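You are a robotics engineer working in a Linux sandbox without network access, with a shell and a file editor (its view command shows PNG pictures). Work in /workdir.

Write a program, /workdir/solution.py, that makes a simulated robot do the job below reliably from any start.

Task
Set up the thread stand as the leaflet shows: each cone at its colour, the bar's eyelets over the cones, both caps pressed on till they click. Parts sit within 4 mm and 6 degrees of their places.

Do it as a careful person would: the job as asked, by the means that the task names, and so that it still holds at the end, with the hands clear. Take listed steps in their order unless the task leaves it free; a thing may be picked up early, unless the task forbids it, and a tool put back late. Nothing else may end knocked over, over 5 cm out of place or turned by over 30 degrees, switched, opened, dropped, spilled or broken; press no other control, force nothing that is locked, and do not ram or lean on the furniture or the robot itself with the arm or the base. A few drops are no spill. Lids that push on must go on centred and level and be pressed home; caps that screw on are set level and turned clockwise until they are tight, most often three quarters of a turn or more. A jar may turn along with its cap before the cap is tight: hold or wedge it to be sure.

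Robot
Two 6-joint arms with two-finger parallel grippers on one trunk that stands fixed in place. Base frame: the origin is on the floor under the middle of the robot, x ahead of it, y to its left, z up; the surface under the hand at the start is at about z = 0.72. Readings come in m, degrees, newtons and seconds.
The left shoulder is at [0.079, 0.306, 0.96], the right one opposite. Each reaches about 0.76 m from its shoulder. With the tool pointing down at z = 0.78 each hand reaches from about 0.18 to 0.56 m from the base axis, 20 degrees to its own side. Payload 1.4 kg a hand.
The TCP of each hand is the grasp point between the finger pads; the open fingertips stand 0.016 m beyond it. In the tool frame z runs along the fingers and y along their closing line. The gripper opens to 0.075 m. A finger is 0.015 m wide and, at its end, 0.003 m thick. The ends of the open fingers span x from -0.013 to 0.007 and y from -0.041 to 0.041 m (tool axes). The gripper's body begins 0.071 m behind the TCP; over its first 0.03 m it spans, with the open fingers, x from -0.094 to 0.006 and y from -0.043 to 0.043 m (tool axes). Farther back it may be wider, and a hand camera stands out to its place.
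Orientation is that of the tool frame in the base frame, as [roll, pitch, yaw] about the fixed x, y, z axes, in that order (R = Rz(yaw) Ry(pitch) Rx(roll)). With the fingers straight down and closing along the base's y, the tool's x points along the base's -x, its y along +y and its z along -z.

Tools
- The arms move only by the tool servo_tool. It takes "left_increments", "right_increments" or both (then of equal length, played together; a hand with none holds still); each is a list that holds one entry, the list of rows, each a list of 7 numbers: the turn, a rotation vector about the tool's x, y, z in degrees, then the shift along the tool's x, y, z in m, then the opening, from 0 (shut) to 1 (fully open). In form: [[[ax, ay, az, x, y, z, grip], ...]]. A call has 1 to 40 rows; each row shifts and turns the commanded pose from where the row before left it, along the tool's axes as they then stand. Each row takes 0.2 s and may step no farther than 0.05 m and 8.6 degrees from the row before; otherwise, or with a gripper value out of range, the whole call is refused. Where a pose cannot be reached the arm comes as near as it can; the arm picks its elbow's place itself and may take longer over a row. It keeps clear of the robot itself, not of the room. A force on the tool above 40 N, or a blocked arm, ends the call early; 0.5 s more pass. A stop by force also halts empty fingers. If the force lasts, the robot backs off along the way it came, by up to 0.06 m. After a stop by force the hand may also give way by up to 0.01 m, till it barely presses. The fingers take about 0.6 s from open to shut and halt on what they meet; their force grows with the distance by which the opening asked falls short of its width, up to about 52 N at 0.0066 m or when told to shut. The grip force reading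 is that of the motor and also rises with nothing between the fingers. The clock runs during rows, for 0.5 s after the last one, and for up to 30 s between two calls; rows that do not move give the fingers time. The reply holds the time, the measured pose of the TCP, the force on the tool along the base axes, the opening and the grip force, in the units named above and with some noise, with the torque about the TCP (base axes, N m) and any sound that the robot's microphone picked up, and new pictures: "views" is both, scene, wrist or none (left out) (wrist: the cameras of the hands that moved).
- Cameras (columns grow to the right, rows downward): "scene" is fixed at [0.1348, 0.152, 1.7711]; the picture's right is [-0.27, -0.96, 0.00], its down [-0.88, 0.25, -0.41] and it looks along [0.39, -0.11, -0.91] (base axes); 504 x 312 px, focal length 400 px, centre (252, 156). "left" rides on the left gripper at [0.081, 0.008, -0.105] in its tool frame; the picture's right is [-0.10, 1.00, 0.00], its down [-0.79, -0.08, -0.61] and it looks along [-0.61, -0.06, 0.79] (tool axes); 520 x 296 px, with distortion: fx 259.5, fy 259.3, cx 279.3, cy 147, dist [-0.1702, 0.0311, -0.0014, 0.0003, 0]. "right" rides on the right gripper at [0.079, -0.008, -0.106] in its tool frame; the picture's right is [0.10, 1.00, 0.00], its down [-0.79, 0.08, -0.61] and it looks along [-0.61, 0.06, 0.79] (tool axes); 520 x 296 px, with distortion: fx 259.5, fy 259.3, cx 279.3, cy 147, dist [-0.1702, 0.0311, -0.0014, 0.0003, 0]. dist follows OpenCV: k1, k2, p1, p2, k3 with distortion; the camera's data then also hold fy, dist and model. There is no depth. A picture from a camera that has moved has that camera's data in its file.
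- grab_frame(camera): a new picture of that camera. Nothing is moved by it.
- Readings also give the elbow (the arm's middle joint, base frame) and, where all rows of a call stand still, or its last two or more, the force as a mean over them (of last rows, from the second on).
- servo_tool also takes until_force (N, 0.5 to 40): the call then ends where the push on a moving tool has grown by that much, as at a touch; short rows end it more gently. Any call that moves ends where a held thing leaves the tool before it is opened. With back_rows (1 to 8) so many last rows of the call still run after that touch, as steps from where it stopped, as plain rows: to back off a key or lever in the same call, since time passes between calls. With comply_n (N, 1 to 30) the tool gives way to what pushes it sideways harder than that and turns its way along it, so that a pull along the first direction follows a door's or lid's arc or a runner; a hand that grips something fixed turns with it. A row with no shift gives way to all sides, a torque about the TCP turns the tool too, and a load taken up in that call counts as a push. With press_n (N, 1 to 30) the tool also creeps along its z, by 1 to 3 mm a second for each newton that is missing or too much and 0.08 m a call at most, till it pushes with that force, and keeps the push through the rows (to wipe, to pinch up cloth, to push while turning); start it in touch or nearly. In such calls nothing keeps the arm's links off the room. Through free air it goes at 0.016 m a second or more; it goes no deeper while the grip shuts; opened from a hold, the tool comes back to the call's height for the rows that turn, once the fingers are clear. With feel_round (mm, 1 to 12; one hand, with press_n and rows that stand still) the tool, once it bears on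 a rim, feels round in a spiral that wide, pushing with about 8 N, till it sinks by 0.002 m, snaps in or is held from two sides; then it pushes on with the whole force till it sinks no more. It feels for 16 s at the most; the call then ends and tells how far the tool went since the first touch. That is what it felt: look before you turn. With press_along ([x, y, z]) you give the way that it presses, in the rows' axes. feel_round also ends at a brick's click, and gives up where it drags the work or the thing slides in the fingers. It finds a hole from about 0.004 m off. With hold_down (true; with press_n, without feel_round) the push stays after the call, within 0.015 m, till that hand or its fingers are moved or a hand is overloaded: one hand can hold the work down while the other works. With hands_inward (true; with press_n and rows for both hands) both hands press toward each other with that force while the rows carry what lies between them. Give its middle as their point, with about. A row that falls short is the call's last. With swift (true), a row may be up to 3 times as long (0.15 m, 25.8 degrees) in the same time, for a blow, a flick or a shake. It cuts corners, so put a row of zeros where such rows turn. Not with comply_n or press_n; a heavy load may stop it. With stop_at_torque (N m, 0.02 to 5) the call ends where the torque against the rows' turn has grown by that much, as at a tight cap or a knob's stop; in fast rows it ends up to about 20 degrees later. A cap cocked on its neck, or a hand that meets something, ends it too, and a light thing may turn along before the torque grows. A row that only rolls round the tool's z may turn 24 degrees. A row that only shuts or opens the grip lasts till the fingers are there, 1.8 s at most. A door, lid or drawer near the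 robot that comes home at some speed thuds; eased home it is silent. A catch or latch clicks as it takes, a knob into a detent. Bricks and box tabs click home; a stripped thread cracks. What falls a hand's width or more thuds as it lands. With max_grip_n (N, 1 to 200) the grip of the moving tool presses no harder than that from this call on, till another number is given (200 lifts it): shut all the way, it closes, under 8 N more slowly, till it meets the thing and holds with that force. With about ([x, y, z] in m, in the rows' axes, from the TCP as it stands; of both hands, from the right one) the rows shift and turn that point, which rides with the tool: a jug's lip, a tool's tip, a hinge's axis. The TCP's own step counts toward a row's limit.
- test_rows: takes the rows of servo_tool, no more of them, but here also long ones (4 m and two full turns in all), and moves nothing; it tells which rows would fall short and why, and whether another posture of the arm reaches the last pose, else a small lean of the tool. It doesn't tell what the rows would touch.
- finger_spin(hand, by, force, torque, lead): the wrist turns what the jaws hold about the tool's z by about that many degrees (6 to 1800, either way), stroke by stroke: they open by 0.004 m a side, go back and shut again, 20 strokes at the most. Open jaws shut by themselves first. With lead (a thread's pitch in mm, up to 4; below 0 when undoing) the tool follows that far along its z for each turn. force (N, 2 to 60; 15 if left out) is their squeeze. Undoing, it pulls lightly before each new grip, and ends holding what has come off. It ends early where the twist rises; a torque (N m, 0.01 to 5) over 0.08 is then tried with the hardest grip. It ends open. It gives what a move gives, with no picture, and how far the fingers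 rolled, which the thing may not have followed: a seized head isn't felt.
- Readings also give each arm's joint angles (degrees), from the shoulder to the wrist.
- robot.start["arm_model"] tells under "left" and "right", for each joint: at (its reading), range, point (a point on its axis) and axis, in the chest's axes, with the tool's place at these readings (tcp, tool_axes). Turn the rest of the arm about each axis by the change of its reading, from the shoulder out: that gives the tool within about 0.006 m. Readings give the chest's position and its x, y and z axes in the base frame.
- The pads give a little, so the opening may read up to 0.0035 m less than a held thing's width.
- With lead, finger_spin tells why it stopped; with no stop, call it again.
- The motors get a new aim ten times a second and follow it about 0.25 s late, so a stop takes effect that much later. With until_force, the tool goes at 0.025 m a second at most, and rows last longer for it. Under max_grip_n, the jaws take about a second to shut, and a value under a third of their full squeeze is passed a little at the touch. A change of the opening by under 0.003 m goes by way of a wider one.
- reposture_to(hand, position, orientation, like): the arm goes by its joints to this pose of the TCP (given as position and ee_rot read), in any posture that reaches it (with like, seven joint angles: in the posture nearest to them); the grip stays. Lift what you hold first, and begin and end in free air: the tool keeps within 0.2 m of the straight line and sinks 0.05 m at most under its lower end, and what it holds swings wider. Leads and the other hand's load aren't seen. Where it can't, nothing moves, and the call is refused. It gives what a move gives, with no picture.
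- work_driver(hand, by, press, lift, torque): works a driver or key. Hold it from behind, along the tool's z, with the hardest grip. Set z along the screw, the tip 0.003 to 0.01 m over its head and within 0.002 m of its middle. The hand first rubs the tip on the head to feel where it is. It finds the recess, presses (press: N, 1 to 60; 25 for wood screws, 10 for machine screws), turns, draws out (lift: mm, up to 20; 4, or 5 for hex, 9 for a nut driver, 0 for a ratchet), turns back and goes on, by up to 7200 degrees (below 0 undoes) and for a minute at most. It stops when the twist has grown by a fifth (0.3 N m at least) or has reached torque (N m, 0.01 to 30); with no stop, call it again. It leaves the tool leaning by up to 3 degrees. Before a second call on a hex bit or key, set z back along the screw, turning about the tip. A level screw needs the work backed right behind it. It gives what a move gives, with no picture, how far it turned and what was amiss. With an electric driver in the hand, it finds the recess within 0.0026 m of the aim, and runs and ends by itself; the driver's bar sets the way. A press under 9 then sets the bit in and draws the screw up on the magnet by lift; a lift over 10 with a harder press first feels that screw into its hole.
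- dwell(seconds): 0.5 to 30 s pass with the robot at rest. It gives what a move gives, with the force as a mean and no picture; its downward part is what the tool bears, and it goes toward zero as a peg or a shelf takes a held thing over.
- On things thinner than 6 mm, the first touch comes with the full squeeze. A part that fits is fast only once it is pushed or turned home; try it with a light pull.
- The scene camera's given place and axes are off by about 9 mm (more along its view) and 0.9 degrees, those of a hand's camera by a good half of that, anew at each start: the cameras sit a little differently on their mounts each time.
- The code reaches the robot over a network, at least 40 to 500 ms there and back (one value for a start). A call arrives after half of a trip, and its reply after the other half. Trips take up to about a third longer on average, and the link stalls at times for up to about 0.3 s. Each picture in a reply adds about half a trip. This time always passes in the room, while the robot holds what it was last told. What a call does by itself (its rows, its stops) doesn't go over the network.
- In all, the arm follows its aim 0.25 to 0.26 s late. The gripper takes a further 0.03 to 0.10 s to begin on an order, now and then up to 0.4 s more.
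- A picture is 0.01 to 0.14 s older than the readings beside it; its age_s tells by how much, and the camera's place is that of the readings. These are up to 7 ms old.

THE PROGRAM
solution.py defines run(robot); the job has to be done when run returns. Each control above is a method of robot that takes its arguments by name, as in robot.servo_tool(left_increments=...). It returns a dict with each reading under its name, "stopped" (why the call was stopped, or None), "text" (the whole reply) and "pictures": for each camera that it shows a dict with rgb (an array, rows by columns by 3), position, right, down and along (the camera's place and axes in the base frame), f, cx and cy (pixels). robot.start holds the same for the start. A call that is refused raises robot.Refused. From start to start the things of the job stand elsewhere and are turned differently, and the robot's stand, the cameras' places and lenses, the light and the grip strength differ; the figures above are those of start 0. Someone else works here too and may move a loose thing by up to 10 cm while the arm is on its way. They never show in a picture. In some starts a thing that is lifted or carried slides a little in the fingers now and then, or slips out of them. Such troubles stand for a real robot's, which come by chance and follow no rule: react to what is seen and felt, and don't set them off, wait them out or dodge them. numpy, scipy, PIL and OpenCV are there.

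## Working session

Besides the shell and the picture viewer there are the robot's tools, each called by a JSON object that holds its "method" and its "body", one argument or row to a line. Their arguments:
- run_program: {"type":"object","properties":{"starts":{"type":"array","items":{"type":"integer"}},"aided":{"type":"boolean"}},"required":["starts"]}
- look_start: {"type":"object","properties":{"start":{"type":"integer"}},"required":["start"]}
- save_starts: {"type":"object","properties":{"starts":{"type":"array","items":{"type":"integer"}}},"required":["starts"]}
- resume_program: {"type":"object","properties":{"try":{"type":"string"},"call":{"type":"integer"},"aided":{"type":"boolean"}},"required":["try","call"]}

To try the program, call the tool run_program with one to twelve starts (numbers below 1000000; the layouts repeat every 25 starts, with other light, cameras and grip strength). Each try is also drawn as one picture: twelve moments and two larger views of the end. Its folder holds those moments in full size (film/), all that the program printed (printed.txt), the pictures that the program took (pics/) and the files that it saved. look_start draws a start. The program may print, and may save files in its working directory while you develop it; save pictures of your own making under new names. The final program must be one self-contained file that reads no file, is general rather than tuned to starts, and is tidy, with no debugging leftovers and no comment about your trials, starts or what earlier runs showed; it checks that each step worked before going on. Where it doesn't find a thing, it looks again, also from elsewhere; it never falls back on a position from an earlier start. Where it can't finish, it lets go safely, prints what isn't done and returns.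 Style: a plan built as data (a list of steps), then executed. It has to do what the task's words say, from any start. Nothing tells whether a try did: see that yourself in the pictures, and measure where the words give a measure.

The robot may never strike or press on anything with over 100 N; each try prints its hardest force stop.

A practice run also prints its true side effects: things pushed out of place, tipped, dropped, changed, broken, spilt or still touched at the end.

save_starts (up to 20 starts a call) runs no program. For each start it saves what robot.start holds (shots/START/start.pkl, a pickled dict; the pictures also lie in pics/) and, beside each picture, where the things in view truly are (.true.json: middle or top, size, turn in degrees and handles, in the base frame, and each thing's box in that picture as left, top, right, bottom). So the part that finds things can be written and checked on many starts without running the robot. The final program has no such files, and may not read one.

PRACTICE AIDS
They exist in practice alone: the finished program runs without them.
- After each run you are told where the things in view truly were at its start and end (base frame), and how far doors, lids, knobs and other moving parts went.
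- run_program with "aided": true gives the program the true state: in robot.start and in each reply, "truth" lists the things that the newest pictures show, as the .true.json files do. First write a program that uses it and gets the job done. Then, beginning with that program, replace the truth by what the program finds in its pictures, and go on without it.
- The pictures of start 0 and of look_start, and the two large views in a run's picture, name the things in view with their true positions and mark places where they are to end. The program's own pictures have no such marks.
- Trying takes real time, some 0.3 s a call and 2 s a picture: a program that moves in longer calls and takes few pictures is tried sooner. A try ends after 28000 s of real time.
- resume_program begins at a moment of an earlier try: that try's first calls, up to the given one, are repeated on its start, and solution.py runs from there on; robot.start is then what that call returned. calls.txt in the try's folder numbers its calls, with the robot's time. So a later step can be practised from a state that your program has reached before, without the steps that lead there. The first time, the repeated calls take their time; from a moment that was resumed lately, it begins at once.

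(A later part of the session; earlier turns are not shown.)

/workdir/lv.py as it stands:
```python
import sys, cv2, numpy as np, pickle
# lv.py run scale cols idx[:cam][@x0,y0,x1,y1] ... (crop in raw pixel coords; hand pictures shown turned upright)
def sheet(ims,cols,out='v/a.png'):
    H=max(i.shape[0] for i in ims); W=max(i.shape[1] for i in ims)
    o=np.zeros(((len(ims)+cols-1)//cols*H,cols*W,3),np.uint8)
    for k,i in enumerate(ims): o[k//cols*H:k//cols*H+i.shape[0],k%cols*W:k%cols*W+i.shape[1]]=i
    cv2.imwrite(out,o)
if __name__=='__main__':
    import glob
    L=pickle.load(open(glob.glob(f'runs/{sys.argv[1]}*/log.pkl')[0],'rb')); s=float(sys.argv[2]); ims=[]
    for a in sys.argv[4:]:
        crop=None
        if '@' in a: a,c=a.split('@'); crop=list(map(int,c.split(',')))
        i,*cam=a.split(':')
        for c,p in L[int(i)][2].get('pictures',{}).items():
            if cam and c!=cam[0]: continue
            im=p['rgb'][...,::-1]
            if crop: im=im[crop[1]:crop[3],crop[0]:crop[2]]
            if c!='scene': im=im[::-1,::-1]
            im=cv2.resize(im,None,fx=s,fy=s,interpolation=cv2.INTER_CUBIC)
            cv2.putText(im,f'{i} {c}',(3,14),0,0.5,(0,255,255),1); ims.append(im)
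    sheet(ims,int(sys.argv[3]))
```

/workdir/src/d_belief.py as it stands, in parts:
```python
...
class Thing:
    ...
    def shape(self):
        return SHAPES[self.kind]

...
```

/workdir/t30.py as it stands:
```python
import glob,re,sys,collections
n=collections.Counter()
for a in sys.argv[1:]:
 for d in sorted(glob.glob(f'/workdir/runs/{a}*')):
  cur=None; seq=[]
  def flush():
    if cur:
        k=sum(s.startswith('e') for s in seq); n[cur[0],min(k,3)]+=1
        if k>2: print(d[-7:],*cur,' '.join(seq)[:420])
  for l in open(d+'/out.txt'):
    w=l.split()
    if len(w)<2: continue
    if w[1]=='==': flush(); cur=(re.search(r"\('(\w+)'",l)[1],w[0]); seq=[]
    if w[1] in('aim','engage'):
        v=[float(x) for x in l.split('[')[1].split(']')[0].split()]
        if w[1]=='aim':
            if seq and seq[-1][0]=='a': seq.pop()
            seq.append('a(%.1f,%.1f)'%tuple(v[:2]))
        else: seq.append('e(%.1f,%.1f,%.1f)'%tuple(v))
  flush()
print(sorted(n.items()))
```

{"method": "run_program", "body": {
  "starts": [66,59,63,42,43,45,46,47,48,49,50,28]
}}

```text
start 66: the program ran to its end; ended at 755 s after 236 calls; force stops 0; side effects: none; picture: runs/024_start66/film.png
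truly, at the start (base frame, m): cone pad middle [0.456, -0.275, 0.724], turned -51.0 degrees; cone holder middle [0.554, -0.187, 0.735], turned -115.0 degrees; thread cone middle [0.5, 0.228, 0.767], turned 176.0 degrees; cone pad middle [0.621, -0.281, 0.724], turned -41.0 degrees; cone holder middle [0.703, -0.352, 0.735], turned -171.0 degrees; thread cone middle [0.394, 0.361, 0.767], turned -51.0 degrees; cone pad middle [0.374, -0.245, 0.724], turned 75.0 degrees; cone holder middle [0.599, -0.42, 0.735], turned -130.0 degrees; thread cone middle [0.421, 0.27, 0.767], turned 48.0 degrees; cone pad middle [0.372, -0.379, 0.724], turned 5.0 degrees; cone holder middle [0.676, -0.21, 0.735], turned 123.0 degrees; thread cone middle [0.505, 0.354, 0.767], turned -23.0 degrees; mast middle [0.662, 0.372, 0.817], turned -9.0 degrees; mast middle [0.652, 0.301, 0.817], turned -9.0 degrees; guide bar middle [0.379, 0.036, 0.726], turned 96.0 degrees; mast cap middle [0.371, -0.437, 0.728], turned 64.0 degrees
truly, at the end (base frame, m): cone pad middle [0.507, -0.093, 0.738], turned -30.0 degrees; thread cone middle [0.507, 0.132, 0.789], turned 165.0 degrees; cone pad middle [0.507, 0.133, 0.738], turned 2.0 degrees; thread cone middle [0.507, 0.056, 0.789], turned -91.0 degrees; cone pad middle [0.508, -0.017, 0.738], turned 99.0 degrees; thread cone middle [0.506, -0.018, 0.789], turned 16.0 degrees; cone pad middle [0.507, 0.057, 0.738], turned 57.0 degrees; thread cone middle [0.507, -0.093, 0.789], turned -81.0 degrees; mast middle [0.563, 0.095, 0.827], turned -38.0 degrees; mast middle [0.563, -0.055, 0.827], turned -46.0 degrees; guide bar middle [0.538, 0.019, 0.905], turned -90.0 degrees; mast cap middle [0.563, -0.055, 0.92], turned 142.0 degrees; mast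 cap middle [0.563, 0.095, 0.92], turned -153.0 degrees; iron heat dial middle [0.489, 0.57, 0.94], turned to 0.0 degrees (shut 0.0, open 270.0); iron middle [0.474, 0.569, 0.936], turned 0.0 degrees; mast block middle [0.656, 0.337, 0.738], turned -99.0 degrees
truly, parts that move: iron heat dial turns from 0 (shut) to 270 (open) degrees: 0 at the start, 0 to 0 on the way, 0 at the end

start 59: the program ran to its end; ended at 981 s after 299 calls; force stops 0; side effects: none; picture: runs/024_start59/film.png
truly, at the start (base frame, m): cone pad middle [0.535, -0.139, 0.724], turned -65.0 degrees; cone holder middle [0.486, -0.331, 0.735], turned -167.0 degrees; thread cone middle [0.436, 0.327, 0.767], turned 113.0 degrees; cone pad middle [0.543, -0.399, 0.724], turned -49.0 degrees; cone holder middle [0.79, -0.354, 0.735], turned -28.0 degrees; thread cone middle [0.458, 0.432, 0.767], turned 102.0 degrees; cone pad middle [0.708, -0.249, 0.724], turned 44.0 degrees; cone holder middle [0.456, -0.141, 0.735], turned -168.0 degrees; thread cone middle [0.457, 0.245, 0.767], turned 115.0 degrees; cone pad middle [0.455, -0.253, 0.724], turned 3.0 degrees; cone holder middle [0.465, -0.394, 0.735], turned 22.0 degrees; thread cone middle [0.635, 0.387, 0.767], turned -130.0 degrees; mast middle [0.759, 0.42, 0.817], turned -25.0 degrees; mast middle [0.729, 0.355, 0.817], turned -25.0 degrees; guide bar middle [0.444, 0.07, 0.726], turned -90.0 degrees; mast cap middle [0.394, -0.354, 0.728], turned 66.0 degrees
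truly, at the end (base frame, m): cone pad middle [0.555, 0.181, 0.738], turned -27.0 degrees; thread cone middle [0.556, 0.182, 0.789], turned 95.0 degrees; cone pad middle [0.557, -0.043, 0.738], turned 51.0 degrees; thread cone middle [0.556, 0.107, 0.789], turned 62.0 degrees; cone pad middle [0.557, 0.032, 0.738], turned 62.0 degrees; thread cone middle [0.556, 0.032, 0.789], turned 97.0 degrees; cone pad middle [0.556, 0.107, 0.738], turned 58.0 degrees; thread cone middle [0.558, -0.043, 0.789], turned -175.0 degrees; mast middle [0.612, -0.005, 0.827], turned -65.0 degrees; mast middle [0.611, 0.145, 0.827], turned -47.0 degrees; guide bar middle [0.587, 0.069, 0.905], turned -90.0 degrees; mast cap middle [0.611, 0.145, 0.92], turned 137.0 degrees; mast cap middle [0.612, -0.005, 0.92], turned -77.0 degrees; iron heat dial middle [0.539, 0.62, 0.94], turned to 0.0 degrees (shut 0.0, open 270.0); iron middle [0.524, 0.619, 0.936], turned 0.0 degrees
truly, parts that move: iron heat dial turns from 0 (shut) to 270 (open) degrees: 0 at the start, 0 to 0 on the way, 0 at the end

start 63: the program ran to its end; ended at 916 s after 267 calls; force stops 0; side effects: none; picture: runs/024_start63/film.png
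truly, at the start (base frame, m): cone pad middle [0.542, -0.227, 0.724], turned -6.0 degrees; cone holder middle [0.445, -0.313, 0.735], turned -15.0 degrees; thread cone middle [0.549, 0.332, 0.767], turned 54.0 degrees; cone pad middle [0.467, -0.386, 0.724], turned -122.0 degrees; cone holder middle [0.459, -0.159, 0.735], turned -57.0 degrees; thread cone middle [0.426, 0.374, 0.767], turned 22.0 degrees; cone pad middle [0.682, -0.266, 0.724], turned -34.0 degrees; cone holder middle [0.611, -0.206, 0.735], turned 112.0 degrees; thread cone middle [0.462, 0.21, 0.767], turned 16.0 degrees; cone pad middle [0.546, -0.139, 0.724], turned -24.0 degrees; cone holder middle [0.748, -0.197, 0.735], turned 100.0 degrees; thread cone middle [0.54, 0.418, 0.767], turned -35.0 degrees; mast middle [0.663, 0.43, 0.817], turned -8.0 degrees; mast middle [0.653, 0.358, 0.817], turned -8.0 degrees; guide bar middle [0.437, 0.029, 0.726], turned 95.0 degrees; mast cap middle [0.38, -0.37, 0.728], turned 83.0 degrees
truly, at the end (base frame, m): cone pad middle [0.556, 0.032, 0.738], turned 28.0 degrees; thread cone middle [0.556, 0.18, 0.789], turned 38.0 degrees; cone pad middle [0.556, -0.043, 0.738], turned -52.0 degrees; thread cone middle [0.557, 0.107, 0.789], turned -11.0 degrees; cone pad middle [0.555, 0.106, 0.738], turned 16.0 degrees; thread cone middle [0.555, 0.03, 0.789], turned 0.0 degrees; cone pad middle [0.556, 0.181, 0.738], turned 38.0 degrees; thread cone middle [0.556, -0.045, 0.789], turned -68.0 degrees; mast middle [0.611, -0.006, 0.827], turned -49.0 degrees; mast middle [0.612, 0.143, 0.827], turned -29.0 degrees; guide bar middle [0.586, 0.068, 0.905], turned -91.0 degrees; mast cap middle [0.612, 0.143, 0.92], turned 158.0 degrees; mast cap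 middle [0.611, -0.006, 0.92], turned 110.0 degrees; iron heat dial middle [0.539, 0.62, 0.94], turned to 0.0 degrees (shut 0.0, open 270.0); iron middle [0.524, 0.619, 0.936], turned 0.0 degrees; mast block middle [0.657, 0.394, 0.738], turned -98.0 degrees
truly, parts that move: iron heat dial turns from 0 (shut) to 270 (open) degrees: 0 at the start, 0 to 0 on the way, 0 at the end

start 42: the program ran to its end; ended at 722 s after 214 calls; force stops 0; side effects: none; picture: runs/024_start42/film.png
truly, at the start (base frame, m): cone pad middle [0.365, -0.149, 0.724], turned 102.0 degrees; cone holder middle [0.376, -0.301, 0.735], turned 21.0 degrees; thread cone middle [0.536, 0.289, 0.767], turned -39.0 degrees; cone pad middle [0.366, -0.37, 0.724], turned 75.0 degrees; cone holder middle [0.571, -0.224, 0.735], turned -98.0 degrees; thread cone middle [0.438, 0.409, 0.767], turned -14.0 degrees; cone pad middle [0.454, -0.233, 0.724], turned 13.0 degrees; cone holder middle [0.629, -0.231, 0.735], turned -51.0 degrees; thread cone middle [0.444, 0.251, 0.767], turned -5.0 degrees; cone pad middle [0.675, -0.327, 0.724], turned -23.0 degrees; cone holder middle [0.528, -0.276, 0.735], turned -114.0 degrees; thread cone middle [0.559, 0.388, 0.767], turned 119.0 degrees; mast middle [0.67, 0.366, 0.817], turned -2.0 degrees; mast middle [0.667, 0.294, 0.817], turned -2.0 degrees; guide bar middle [0.396, 0.039, 0.726], turned -97.0 degrees; mast cap middle [0.443, -0.324, 0.728], turned 58.0 degrees
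truly, at the end (base frame, m): cone pad middle [0.507, -0.017, 0.738], turned 108.0 degrees; thread cone middle [0.506, 0.132, 0.789], turned -59.0 degrees; cone pad middle [0.506, -0.092, 0.738], turned 113.0 degrees; thread cone middle [0.506, 0.058, 0.789], turned -58.0 degrees; cone pad middle [0.507, 0.058, 0.738], turned 42.0 degrees; thread cone middle [0.507, -0.017, 0.789], turned -34.0 degrees; cone pad middle [0.507, 0.132, 0.738], turned 32.0 degrees; thread cone middle [0.507, -0.094, 0.789], turned 68.0 degrees; mast middle [0.563, -0.055, 0.827], turned -45.0 degrees; mast middle [0.563, 0.095, 0.827], turned -24.0 degrees; guide bar middle [0.538, 0.019, 0.905], turned -90.0 degrees; mast cap middle [0.563, -0.055, 0.92], turned 88.0 degrees; mast cap middle [0.563, 0.095, 0.92], turned -162.0 degrees; iron heat dial middle [0.489, 0.57, 0.94], turned to 0.0 degrees (shut 0.0, open 270.0); iron middle [0.474, 0.569, 0.936], turned 0.0 degrees
truly, parts that move: iron heat dial turns from 0 (shut) to 270 (open) degrees: 0 at the start, 0 to 0 on the way, 0 at the end

start 43: the program ran to its end; ended at 698 s after 215 calls; force stops 0; side effects: none; picture: runs/024_start43/film.png
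truly, at the start (base frame, m): cone pad middle [0.549, -0.181, 0.724], turned 90.0 degrees; cone holder middle [0.656, -0.243, 0.735], turned -76.0 degrees; thread cone middle [0.473, 0.251, 0.767], turned -63.0 degrees; cone pad middle [0.49, -0.441, 0.724], turned 9.0 degrees; cone holder middle [0.684, -0.318, 0.735], turned 147.0 degrees; thread cone middle [0.392, 0.323, 0.767], turned -92.0 degrees; cone pad middle [0.38, -0.354, 0.724], turned -21.0 degrees; cone holder middle [0.64, -0.371, 0.735], turned 63.0 degrees; thread cone middle [0.371, 0.244, 0.767], turned 151.0 degrees; cone pad middle [0.455, -0.267, 0.724], turned -101.0 degrees; cone holder middle [0.386, -0.182, 0.735], turned -123.0 degrees; thread cone middle [0.501, 0.356, 0.767], turned 14.0 degrees; mast middle [0.626, 0.382, 0.817], turned 1.0 degrees; mast middle [0.628, 0.31, 0.817], turned 1.0 degrees; guide bar middle [0.388, 0.035, 0.726], turned -94.0 degrees; mast cap middle [0.454, -0.38, 0.728], turned -60.0 degrees
truly, at the end (base frame, m): cone pad middle [0.507, 0.133, 0.738], turned 125.0 degrees; thread cone middle [0.507, 0.132, 0.789], turned -77.0 degrees; cone pad middle [0.506, -0.093, 0.738], turned 96.0 degrees; thread cone middle [0.506, 0.057, 0.789], turned -124.0 degrees; cone pad middle [0.506, 0.057, 0.738], turned 27.0 degrees; thread cone middle [0.506, -0.017, 0.789], turned 126.0 degrees; cone pad middle [0.506, -0.018, 0.738], turned -74.0 degrees; thread cone middle [0.507, -0.093, 0.789], turned -18.0 degrees; mast middle [0.563, -0.055, 0.827], turned -42.0 degrees; mast middle [0.563, 0.095, 0.827], turned -22.0 degrees; guide bar middle [0.538, 0.02, 0.905], turned -90.0 degrees; mast cap middle [0.563, -0.055, 0.92], turned -21.0 degrees;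 mast cap middle [0.563, 0.095, 0.92], turned -64.0 degrees; iron heat dial middle [0.489, 0.57, 0.94], turned to 0.0 degrees (shut 0.0, open 270.0); iron middle [0.474, 0.569, 0.936], turned 0.0 degrees; mast block middle [0.626, 0.346, 0.738], turned -88.0 degrees
truly, parts that move: iron heat dial turns from 0 (shut) to 270 (open) degrees: 0 at the start, 0 to 0 on the way, 0 at the end

start 45: the program ran to its end; ended at 706 s after 221 calls; force stops 0; side effects: none; picture: runs/024_start45/film.png
truly, at the start (base frame, m): cone pad middle [0.34, -0.186, 0.724], turned -98.0 degrees; cone holder middle [0.46, -0.452, 0.735], turned -154.0 degrees; thread cone middle [0.452, 0.234, 0.767], turned -11.0 degrees; cone pad middle [0.405, -0.289, 0.724], turned 7.0 degrees; cone holder middle [0.366, -0.358, 0.735], turned -99.0 degrees; thread cone middle [0.365, 0.336, 0.767], turned 7.0 degrees; cone pad middle [0.433, -0.176, 0.724], turned 158.0 degrees; cone holder middle [0.649, -0.278, 0.735], turned 125.0 degrees; thread cone middle [0.373, 0.235, 0.767], turned 127.0 degrees; cone pad middle [0.705, -0.352, 0.724], turned 97.0 degrees; cone holder middle [0.572, -0.256, 0.735], turned -141.0 degrees; thread cone middle [0.496, 0.339, 0.767], turned -110.0 degrees; mast middle [0.609, 0.358, 0.817], turned 2.0 degrees; mast middle [0.611, 0.286, 0.817], turned 2.0 degrees; guide bar middle [0.401, 0.025, 0.726], turned -91.0 degrees; mast cap middle [0.447, -0.383, 0.728], turned 148.0 degrees
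truly, at the end (base frame, m): cone pad middle [0.508, 0.057, 0.738], turned -67.0 degrees; thread cone middle [0.506, 0.134, 0.789], turned -22.0 degrees; cone pad middle [0.507, 0.133, 0.738], turned 49.0 degrees; thread cone middle [0.507, 0.059, 0.789], turned -29.0 degrees; cone pad middle [0.507, -0.017, 0.738], turned 172.0 degrees; thread cone middle [0.506, -0.018, 0.789], turned 105.0 degrees; cone pad middle [0.508, -0.093, 0.738], turned 136.0 degrees; thread cone middle [0.506, -0.092, 0.789], turned -174.0 degrees; mast middle [0.563, -0.055, 0.827], turned -43.0 degrees; mast middle [0.563, 0.095, 0.827], turned -20.0 degrees; guide bar middle [0.538, 0.019, 0.905], turned -90.0 degrees; mast cap middle [0.563, 0.095, 0.92], turned -160.0 degrees; mast cap middle [0.563, -0.055, 0.92], turned 158.0 degrees; iron heat dial middle [0.489, 0.57, 0.94], turned to 0.0 degrees (shut 0.0, open 270.0); iron middle [0.474, 0.569, 0.936], turned 0.0 degrees; mast block middle [0.61, 0.322, 0.738], turned -88.0 degrees
truly, parts that move: iron heat dial turns from 0 (shut) to 270 (open) degrees: 0 at the start, 0 to 0 on the way, 0 at the end

start 46: the program ran to its end; ended at 779 s after 208 calls; force stops 0; side effects: none; picture: runs/024_start46/film.png
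truly, at the start (base frame, m): cone pad middle [0.393, -0.176, 0.724], turned 41.0 degrees; cone holder middle [0.572, -0.263, 0.735], turned 148.0 degrees; thread cone middle [0.499, 0.257, 0.767], turned -98.0 degrees; cone pad middle [0.407, -0.268, 0.724], turned -16.0 degrees; cone holder middle [0.488, -0.437, 0.735], turned -80.0 degrees; thread cone middle [0.351, 0.396, 0.767], turned 165.0 degrees; cone pad middle [0.494, -0.275, 0.724], turned -91.0 degrees; cone holder middle [0.59, -0.417, 0.735], turned 125.0 degrees; thread cone middle [0.398, 0.213, 0.767], turned -151.0 degrees; cone pad middle [0.494, -0.192, 0.724], turned 53.0 degrees; cone holder middle [0.412, -0.334, 0.735], turned 47.0 degrees; thread cone middle [0.493, 0.349, 0.767], turned -124.0 degrees; mast middle [0.612, 0.378, 0.817], turned 3.0 degrees; mast middle [0.616, 0.306, 0.817], turned 3.0 degrees; guide bar middle [0.376, 0.025, 0.726], turned -89.0 degrees; mast cap middle [0.429, -0.39, 0.728], turned -142.0 degrees
truly, at the end (base frame, m): cone pad middle [0.506, 0.058, 0.738], turned 59.0 degrees; thread cone middle [0.507, 0.132, 0.789], turned -113.0 degrees; cone pad middle [0.507, -0.018, 0.738], turned 10.0 degrees; thread cone middle [0.507, 0.057, 0.789], turned 118.0 degrees; cone pad middle [0.507, 0.133, 0.738], turned -42.0 degrees; thread cone middle [0.507, -0.017, 0.789], turned -171.0 degrees; cone pad middle [0.507, -0.092, 0.738], turned 64.0 degrees; thread cone middle [0.507, -0.094, 0.789], turned -172.0 degrees; mast middle [0.563, -0.055, 0.827], turned -44.0 degrees; mast middle [0.563, 0.095, 0.827], turned -20.0 degrees; guide bar middle [0.538, 0.02, 0.905], turned -89.0 degrees; mast cap middle [0.563, -0.055, 0.92], turned -101.0 degrees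; mast cap middle [0.563, 0.095, 0.92], turned -59.0 degrees; iron heat dial middle [0.489, 0.57, 0.94], turned to 0.0 degrees (shut 0.0, open 270.0); iron middle [0.474, 0.569, 0.936], turned 0.0 degrees; mast block middle [0.614, 0.342, 0.738], turned -87.0 degrees
truly, parts that move: iron heat dial turns from 0 (shut) to 270 (open) degrees: 0 at the start, 0 to 0 on the way, 0 at the end

start 47: the program ran to its end; ended at 654 s after 205 calls; force stops 0; side effects: none; picture: runs/024_start47/film.png
truly, at the start (base frame, m): cone pad middle [0.327, -0.428, 0.724], turned 124.0 degrees; cone holder middle [0.625, -0.439, 0.735], turned -58.0 degrees; thread cone middle [0.432, 0.231, 0.767], turned -176.0 degrees; cone pad middle [0.479, -0.236, 0.724], turned 37.0 degrees; cone holder middle [0.53, -0.388, 0.735], turned 89.0 degrees; thread cone middle [0.377, 0.385, 0.767], turned 76.0 degrees; cone pad middle [0.675, -0.294, 0.724], turned -10.0 degrees; cone holder middle [0.327, -0.152, 0.735], turned -139.0 degrees; thread cone middle [0.329, 0.24, 0.767], turned 156.0 degrees; cone pad middle [0.355, -0.345, 0.724], turned 79.0 degrees; cone holder middle [0.441, -0.347, 0.735], turned -112.0 degrees; thread cone middle [0.457, 0.336, 0.767], turned 64.0 degrees; mast middle [0.555, 0.382, 0.817], turned -1.0 degrees; mast middle [0.554, 0.31, 0.817], turned -1.0 degrees; guide bar middle [0.344, 0.02, 0.726], turned -90.0 degrees; mast cap middle [0.41, -0.239, 0.728], turned 76.0 degrees
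truly, at the end (base frame, m): cone pad middle [0.457, -0.093, 0.738], turned -141.0 degrees; thread cone middle [0.456, 0.131, 0.789], turned 171.0 degrees; cone pad middle [0.456, 0.132, 0.738], turned 78.0 degrees; thread cone middle [0.456, 0.056, 0.789], turned 31.0 degrees; cone pad middle [0.457, -0.017, 0.738], turned 17.0 degrees; thread cone middle [0.458, -0.017, 0.789], turned 132.0 degrees; cone pad middle [0.457, 0.057, 0.738], turned 130.0 degrees; thread cone middle [0.458, -0.092, 0.789], turned 16.0 degrees; mast middle [0.513, -0.055, 0.827], turned -49.0 degrees; mast middle [0.513, 0.095, 0.827], turned -26.0 degrees; guide bar middle [0.488, 0.02, 0.905], turned -90.0 degrees; mast cap middle [0.513, -0.055, 0.92], turned 99.0 degrees; mast cap middle [0.513, 0.095, 0.92], turned 17.0 degrees; iron heat dial middle [0.439, 0.57, 0.94], turned to 0.0 degrees (shut 0.0, open 270.0); iron middle [0.424, 0.569, 0.936], turned 0.0 degrees; mast block middle [0.554, 0.346, 0.738], turned -91.0 degrees
truly, parts that move: iron heat dial turns from 0 (shut) to 270 (open) degrees: 0 at the start, 0 to 0 on the way, 0 at the end

start 48: the program ran to its end; ended at 710 s after 217 calls; force stops 0; side effects: none; picture: runs/024_start48/film.png
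truly, at the start (base frame, m): cone pad middle [0.38, -0.339, 0.724], turned 92.0 degrees; cone holder middle [0.662, -0.252, 0.735], turned -179.0 degrees; thread cone middle [0.48, 0.263, 0.767], turned -1.0 degrees; cone pad middle [0.305, -0.209, 0.724], turned -126.0 degrees; cone holder middle [0.527, -0.332, 0.735], turned -118.0 degrees; thread cone middle [0.341, 0.385, 0.767], turned 2.0 degrees; cone pad middle [0.624, -0.413, 0.724], turned -97.0 degrees; cone holder middle [0.667, -0.349, 0.735], turned -27.0 degrees; thread cone middle [0.35, 0.225, 0.767], turned -75.0 degrees; cone pad middle [0.305, -0.396, 0.724], turned -94.0 degrees; cone holder middle [0.408, -0.44, 0.735], turned -5.0 degrees; thread cone middle [0.502, 0.362, 0.767], turned 115.0 degrees; mast middle [0.624, 0.355, 0.817], turned 5.0 degrees; mast middle [0.63, 0.283, 0.817], turned 5.0 degrees; guide bar middle [0.339, 0.007, 0.726], turned -96.0 degrees; mast cap middle [0.419, -0.241, 0.728], turned 3.0 degrees
truly, at the end (base frame, m): cone pad middle [0.456, 0.133, 0.738], turned 147.0 degrees; thread cone middle [0.457, 0.133, 0.789], turned -19.0 degrees; cone pad middle [0.456, -0.017, 0.738], turned -110.0 degrees; thread cone middle [0.458, 0.056, 0.789], turned -45.0 degrees; cone pad middle [0.457, 0.058, 0.738], turned -46.0 degrees; thread cone middle [0.456, -0.018, 0.789], turned -98.0 degrees; cone pad middle [0.457, -0.092, 0.738], turned -86.0 degrees; thread cone middle [0.457, -0.092, 0.789], turned 64.0 degrees; mast middle [0.513, -0.055, 0.827], turned -38.0 degrees; mast middle [0.513, 0.095, 0.827], turned -18.0 degrees; guide bar middle [0.487, 0.02, 0.905], turned -90.0 degrees; mast cap middle [0.513, 0.095, 0.92], turned 34.0 degrees; mast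 cap middle [0.513, -0.055, 0.92], turned -90.0 degrees; iron middle [0.424, 0.569, 0.936], turned 0.0 degrees; mast block middle [0.627, 0.318, 0.738], turned -85.0 degrees

start 49: the program ran to its end; ended at 748 s after 231 calls; force stops 0; side effects: none; picture: runs/024_start49/film.png
truly, at the start (base frame, m): cone pad middle [0.376, -0.311, 0.724], turned 141.0 degrees; cone holder middle [0.452, -0.309, 0.735], turned -81.0 degrees; thread cone middle [0.507, 0.209, 0.767], turned 72.0 degrees; cone pad middle [0.603, -0.313, 0.724], turned 46.0 degrees; cone holder middle [0.387, -0.444, 0.735], turned -138.0 degrees; thread cone middle [0.388, 0.282, 0.767], turned 69.0 degrees; cone pad middle [0.419, -0.222, 0.724], turned -7.0 degrees; cone holder middle [0.524, -0.481, 0.735], turned 110.0 degrees; thread cone middle [0.426, 0.198, 0.767], turned 35.0 degrees; cone pad middle [0.708, -0.465, 0.724], turned -8.0 degrees; cone holder middle [0.697, -0.302, 0.735], turned 5.0 degrees; thread cone middle [0.501, 0.324, 0.767], turned 11.0 degrees; mast middle [0.601, 0.313, 0.817], turned 16.0 degrees; mast middle [0.621, 0.243, 0.817], turned 16.0 degrees; guide bar middle [0.396, -0.039, 0.726], turned 95.0 degrees; mast cap middle [0.468, -0.362, 0.728], turned 148.0 degrees
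truly, at the end (base frame, m): cone pad middle [0.506, 0.008, 0.738], turned 178.0 degrees; thread cone middle [0.506, 0.082, 0.789], turned 57.0 degrees; cone pad middle [0.507, -0.068, 0.738], turned 75.0 degrees; thread cone middle [0.507, 0.009, 0.789], turned 38.0 degrees; cone pad middle [0.507, 0.083, 0.738], turned 22.0 degrees; thread cone middle [0.508, -0.067, 0.789], turned 11.0 degrees; cone pad middle [0.508, -0.143, 0.738], turned 15.0 degrees; thread cone middle [0.506, -0.143, 0.789], turned -38.0 degrees; mast middle [0.563, -0.105, 0.827], turned -25.0 degrees; mast middle [0.563, 0.045, 0.827], turned -6.0 degrees; guide bar middle [0.539, -0.031, 0.905], turned -90.0 degrees; mast cap middle [0.563, -0.105, 0.92], turned 179.0 degrees; mast cap middle [0.563, 0.045, 0.92], turned -76.0 degrees; iron heat dial middle [0.489, 0.52, 0.94], turned to 0.0 degrees (shut 0.0, open 270.0); iron middle [0.474, 0.519, 0.936], turned 0.0 degrees; mast block middle [0.61, 0.278, 0.738], turned -74.0 degrees
truly, parts that move: iron heat dial turns from 0 (shut) to 270 (open) degrees: 0 at the start, 0 to 0 on the way, 0 at the end

start 50: the program ran to its end; ended at 681 s after 214 calls; force stops 0; side effects: none; picture: runs/024_start50/film.png
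truly, at the start (base frame, m): cone pad middle [0.54, -0.237, 0.724], turned 31.0 degrees; cone holder middle [0.47, -0.268, 0.735], turned 163.0 degrees; thread cone middle [0.498, 0.286, 0.767], turned 118.0 degrees; cone pad middle [0.445, -0.421, 0.724], turned 57.0 degrees; cone holder middle [0.391, -0.107, 0.735], turned 99.0 degrees; thread cone middle [0.357, 0.369, 0.767], turned 132.0 degrees; cone pad middle [0.35, -0.355, 0.724], turned -176.0 degrees; cone holder middle [0.54, -0.43, 0.735], turned -156.0 degrees; thread cone middle [0.401, 0.282, 0.767], turned -85.0 degrees; cone pad middle [0.689, -0.33, 0.724], turned 105.0 degrees; cone holder middle [0.52, -0.317, 0.735], turned -89.0 degrees; thread cone middle [0.515, 0.418, 0.767], turned 159.0 degrees; mast middle [0.622, 0.364, 0.817], turned -7.0 degrees; mast middle [0.614, 0.292, 0.817], turned -7.0 degrees; guide bar middle [0.389, 0.1, 0.726], turned -82.0 degrees; mast cap middle [0.36, -0.231, 0.728], turned 17.0 degrees
truly, at the end (base frame, m): cone pad middle [0.507, 0.058, 0.738], turned 64.0 degrees; thread cone middle [0.508, 0.134, 0.789], turned 99.0 degrees; cone pad middle [0.506, 0.132, 0.738], turned 127.0 degrees; thread cone middle [0.508, 0.057, 0.789], turned 89.0 degrees; cone pad middle [0.506, -0.018, 0.738], turned -133.0 degrees; thread cone middle [0.506, -0.019, 0.789], turned -117.0 degrees; cone pad middle [0.506, -0.093, 0.738], turned 133.0 degrees; thread cone middle [0.507, -0.094, 0.789], turned 110.0 degrees; mast middle [0.563, -0.055, 0.827], turned -51.0 degrees; mast middle [0.563, 0.095, 0.827], turned -29.0 degrees; guide bar middle [0.538, 0.02, 0.905], turned -90.0 degrees; mast cap middle [0.563, -0.055, 0.92], turned 32.0 degrees; mast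 cap middle [0.563, 0.095, 0.92], turned 32.0 degrees; iron middle [0.474, 0.569, 0.936], turned 0.0 degrees; mast block middle [0.618, 0.328, 0.738], turned -97.0 degrees

start 28: the program ran to its end; ended at 740 s after 231 calls; force stops 0; side effects: none; picture: runs/024_start28/film.png
truly, at the start (base frame, m): cone pad middle [0.405, -0.292, 0.724], turned 64.0 degrees; cone holder middle [0.618, -0.358, 0.735], turned 74.0 degrees; thread cone middle [0.434, 0.232, 0.767], turned 143.0 degrees; cone pad middle [0.695, -0.28, 0.724], turned -108.0 degrees; cone holder middle [0.341, -0.149, 0.735], turned 100.0 degrees; thread cone middle [0.351, 0.298, 0.767], turned 102.0 degrees; cone pad middle [0.445, -0.4, 0.724], turned 120.0 degrees; cone holder middle [0.487, -0.23, 0.735], turned 75.0 degrees; thread cone middle [0.351, 0.2, 0.767], turned 71.0 degrees; cone pad middle [0.543, -0.307, 0.724], turned -4.0 degrees; cone holder middle [0.349, -0.384, 0.735], turned -4.0 degrees; thread cone middle [0.483, 0.378, 0.767], turned 124.0 degrees; mast middle [0.596, 0.376, 0.817], turned 10.0 degrees; mast middle [0.608, 0.305, 0.817], turned 10.0 degrees; guide bar middle [0.335, 0.013, 0.726], turned -89.0 degrees; mast cap middle [0.335, -0.208, 0.728], turned -149.0 degrees
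truly, at the end (base frame, m): cone pad middle [0.456, 0.132, 0.738], turned 120.0 degrees; thread cone middle [0.457, 0.133, 0.789], turned 130.0 degrees; cone pad middle [0.458, -0.093, 0.738], turned -93.0 degrees; thread cone middle [0.458, 0.057, 0.789], turned 71.0 degrees; cone pad middle [0.456, 0.057, 0.738], turned 178.0 degrees; thread cone middle [0.459, -0.018, 0.789], turned 51.0 degrees; cone pad middle [0.456, -0.018, 0.738], turned 34.0 degrees; thread cone middle [0.457, -0.094, 0.789], turned 67.0 degrees; mast middle [0.513, -0.055, 0.827], turned -37.0 degrees; mast middle [0.513, 0.095, 0.827], turned -15.0 degrees; guide bar middle [0.488, 0.02, 0.905], turned -90.0 degrees; mast cap middle [0.513, -0.055, 0.92], turned -147.0 degrees; mast cap middle [0.513, 0.095, 0.92], turned 179.0 degrees; iron heat dial middle [0.439, 0.57, 0.94], turned to 0.0 degrees (shut 0.0, open 270.0); iron middle [0.424, 0.569, 0.936], turned 0.0 degrees; mast block middle [0.602, 0.341, 0.738], turned -80.0 degrees
truly, parts that move: iron heat dial turns from 0 (shut) to 270 (open) degrees: 0 at the start, 0 to 0 on the way, 0 at the end
```

```bash
cd /workdir; cp -r src src_v5; grep -h -c 'snap' runs/024*/out.txt | tr '\n' ' '; grep -E 'MISHAP|mishap|seek|watch |STOPPED|REFUSED|held (False|None)|seated (False|None)' runs/024*/out.txt | sed 's/runs.024_//; s/out.txt//' | cut -c1-150; python t30.py 024; cat /tmp/cross1.txt | grep -v '\] $' | grep -v '\] bar0R c[01]\.[0-9]* g0$'; wc -l /tmp/cross1.txt; python - <<'E'
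import cv2,glob,numpy as np
from lv import sheet
ims=[]
for d in sorted(glob.glob('/workdir/runs/024*')):
    f=sorted(glob.glob(d+'/film/*'))[-1]; im=cv2.imread(f); im=cv2.resize(im,(480,int(480*im.shape[0]/im.shape[1])),interpolation=cv2.INTER_AREA); cv2.putText(im,d[-7:],(3,14),0,0.5,(0,255,255),1); ims.append(im)
sheet(ims,4)
E
```

```text
2 2 2 2 2 2 2 2 2 2 2 2 start28/:51 MISHAP the pad is not where it was
start28/:51 seek pad [ 0.69 -0.29  0.72]
start28/:212 held None [-0.01 -0.    0.01 -0.   -0.    0.  ]
start28/:225 held None [ 0.   -0.   -0.01  0.    0.    0.  ]
start43/:209 held None [ 0. -0. -0. -0. -0.  0.]
start45/:28 MISHAP the pad is not where it was
start45/:218 held None [ 0.01  0.   -0.01  0.    0.   -0.  ]
start47/:188 held None [-0.02 -0.    0.01  0.   -0.    0.01]
start48/:28 MISHAP a place is out of reach
start48/:211 held None [ 0.   -0.    0.   -0.   -0.    0.01]
start49/:63 watch [0.41 0.03 0.89] 0.328844601608222 [ 0.78 -1.32 -0.89]
start59/:44 STOPPED stopped in row 6 (right hand): the arm was blocked (hand on something outside); the commanded pose is now the measured one
start59/:44 mishap in fit: stopped in row 6 (right hand): the arm was blocked (hand on something outside); the commanded pose is now the measured one
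start59/:60 watch [0.37 0.16 0.88] 0.32671724025632737 [ 0.1   0.12 -3.65]
start63/:31 watch [ 0.52 -0.02  0.88] 0.3275890760401386 [ 1.01 -0.07 -1.41]
start63/:193 watch [ 0.55 -0.14  0.83] 0.2663048530349305 [ 8.55 -3.61  1.05]
start66/:230 held None [-0.04 -0.    0.01  0.    0.    0.  ]
start28 bar 185 a(-1.6,0.3) e(1.9,2.0,0.5) e(2.2,2.2,0.0) a(-0.6,1.1) e(1.5,-1.1,-9.1)
start43 pad 15 a(-0.2,-0.3) e(-0.8,0.6,-3.7) e(-0.0,0.3,-4.2) e(-0.8,-1.2,-23.7)
start45 pad 51 a(-0.6,1.8) e(0.9,-0.1,-2.2) e(0.4,-0.2,-3.0) e(-1.2,-0.7,-20.7)
start49 pad 48 a(0.1,-1.3) e(-0.6,-1.4,-1.4) e(-0.9,-0.5,-2.2) e(-1.1,-0.2,-3.2) a(-0.2,-0.6) e(0.5,-2.2,-0.7) e(0.8,-1.3,-0.9) a(-0.6,0.5) e(0.7,-0.1,-4.4) e(-0.5,-0.9,-18.3)
start49 holder 102 a(-1.3,-0.2) e(0.5,-0.6,-4.0) e(-0.1,-0.1,-4.8) e(-0.9,-1.1,-23.1)
start50 holder 60 a(-0.7,-1.3) e(-0.2,1.4,-4.0) e(0.4,1.1,-4.6) e(-0.6,-0.0,-23.0)
start59 pad 26 a(-0.6,-0.5) e(0.7,0.3,-4.5) e(0.5,0.3,-4.5) e(-0.8,-1.1,-24.9) a(-1.7,-0.6) e(1.0,0.0,-2.5) e(0.7,0.5,-2.9) e(-0.0,0.1,-3.7) a(-0.0,-0.3) e(0.8,-1.3,-2.6) e(0.4,-0.2,-3.2) e(0.1,0.1,-3.6) a(-0.3,0.1) e(-0.1,-1.1,-4.3) e(-1.1,-1.9,-18.2)
start59 holder 133 a(0.3,0.5) e(2.9,-0.5,-1.1) e(3.1,0.3,-1.6) a(-0.7,1.1) e(-0.1,-0.7,-10.2)
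start59 mast 215 a(-0.9,-0.6) e(0.7,-0.9,-1.9) e(1.1,-1.5,-2.1) e(3.7,-2.1,-2.4) a(-0.1,1.1) e(2.2,-1.9,-6.5)
start63 pad 15 a(-0.9,0.9) e(-0.7,-0.2,-2.5) e(-0.9,-0.5,-3.0) e(-1.0,-0.5,-3.6) a(0.2,-0.3) e(1.1,0.7,-0.8) e(1.0,-0.1,-1.4) a(-0.8,0.2) e(-0.3,0.5,-11.2)
start63 mast 179 a(-0.0,1.0) e(9.1,-3.5,0.8) a(-0.7,-0.1) e(8.6,-3.6,1.1) a(-0.5,0.3) e(-0.5,-0.2,-3.5) e(-0.1,0.4,-7.3)
[(('bar', 0), 3), (('bar', 1), 9), (('bar', 2), 2), (('bar', 3), 1), (('cap', 0), 2), (('cap', 1), 21), (('cap', 2), 3), (('cone', 1), 48), (('holder', 0), 1), (('holder', 1), 37), (('holder', 2), 8), (('holder', 3), 3), (('mast', 1), 17), (('mast', 2), 5), (('mast', 3), 2), (('pad', 0), 3), (('pad', 1), 34), (('pad', 2), 9), (('pad', 3), 5)]
3 3 [ 0.56 -0.03] FAIL pad [array([ 238., -300.])]
5 5 [0.56 0.07] holder0 c1.99 g1; cap0R c0.93 g0
7 7 [0.56 0.02] FAIL holder [array([ 239., -255.])]; cap0R c0.92 g0
8 8 [ 0.56 -0.03] FAIL pad [array([ 215., -434.]), array([ 234., -352.])]; FAIL pad [array([ 234., -352.])]
15 15 [0.56 0.07] holder3R c1.14 drag; bar0R c0.95 g0; cap0R c1.06 g0
17 17 [0.56 0.07] cap0R c1.03 g0
18 18 [0.56 0.02] cap0R c0.97 g0
20 20 [ 0.56 -0.03] pad3R c2.05 drag
22 22 [0.56 0.02] FAIL pad [array([ 218., -314.])]; cap0R c1.18 g0
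24 24 [ 0.51 -0.03] bar0R c0.93 g1
26 1 [0.56 0.02] cap0R c0.93 g0
28 3 [0.51 0.07] pad3 c1.28 g0
32 7 [ 0.56 -0.03] FAIL holder [array([ 239., -255.])]
33 8 [0.56 0.02] FAIL pad [array([ 215., -434.]), array([ 234., -352.])]; FAIL pad [array([ 234., -352.])]; cap0R c0.99 g0
38 13 [0.46 0.02] bar0R c1.00 g1
39 14 [0.56 0.02] cap0R c1.04 g0
41 16 [0.51 0.07] bar0R c0.90 g0; cap0R c1.39 g0
44 19 [ 0.56 -0.03] pad3 c1.30 g0; bar0R c1.00 g0
45 20 [0.56 0.02] pad3R c1.55 drag; cap0R c0.96 g0
46 21 [0.51 0.07] cap0R c1.03 g0
50 0 [0.56 0.07] pad0R c1.19 g0
52 2 [0.56 0.02] cap0R c1.16 g0
53 3 [ 0.56 -0.03] FAIL pad [array([ 238., -300.])]
55 5 [0.56 0.07] holder3 c1.73 g1
59 9 [0.56 0.02] holder3R c2.10 drag; cap0R c1.04 g0
63 13 [0.51 0.02] bar0R c0.97 g1
64 14 [0.51 0.07] cap0R c1.38 g0
65 15 [ 0.46 -0.03] bar0R c0.95 g1
66 16 [0.56 0.07] bar0R c0.95 g0; cap0R c1.14 g0
67 17 [0.56 0.02] cap0R c1.02 g0
69 19 [0.46 0.02] bar0R c0.90 g1
72 22 [0.56 0.07] FAIL pad [array([ 218., -314.])]
73 23 [0.56 0.02] pad3 c1.22 g0; holder3 c1.57 g1; cap0R c0.88 g0
76 1 [0.51 0.07] cap0R c1.27 g0
78 3 [0.56 0.02] FAIL pad [array([ 238., -300.])]
80 5 [0.56 0.07] holder3 c1.63 g1
82 7 [0.56 0.07] FAIL holder [array([ 239., -255.])]
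83 8 [ 0.56 -0.03] FAIL pad [array([ 215., -434.]), array([ 234., -352.])]; FAIL pad [array([ 234., -352.])]
84 9 [0.51 0.07] cap0R c0.90 g0
86 11 [0.56 0.02] cap0R c0.97 g0
88 13 [ 0.51 -0.03] bar0R c0.93 g1
89 14 [0.56 0.02] cap0R c1.20 g0
91 16 [ 0.56 -0.03] bar0R c0.98 g1
93 18 [0.56 0.07] pad0R c1.35 g0; cap0R c0.97 g0
96 21 [0.56 0.07] cap0R c0.86 g0
99 24 [0.56 0.02] pad3R c2.56 drag; bar0R c0.99 g0; cap0R c1.07 g0
100 0 [0.56 0.07] pad0R c1.20 g0
104 4 [0.56 0.07] holder0R c0.62 g0
110 10 [0.51 0.07] cap0R c1.36 g0
113 13 [ 0.46 -0.03] bar0R c0.91 g1
115 15 [0.51 0.07] bar0R c0.93 g0; cap0R c1.12 g0
116 16 [ 0.46 -0.03] bar0R c0.97 g1
118 18 [0.51 0.07] cap0R c1.03 g0
122 22 [0.56 0.07] FAIL pad [array([ 218., -314.])]
124 24 [0.56 0.07] pad3R c2.04 drag; bar0R c0.95 g0
125 /tmp/cross1.txt
```

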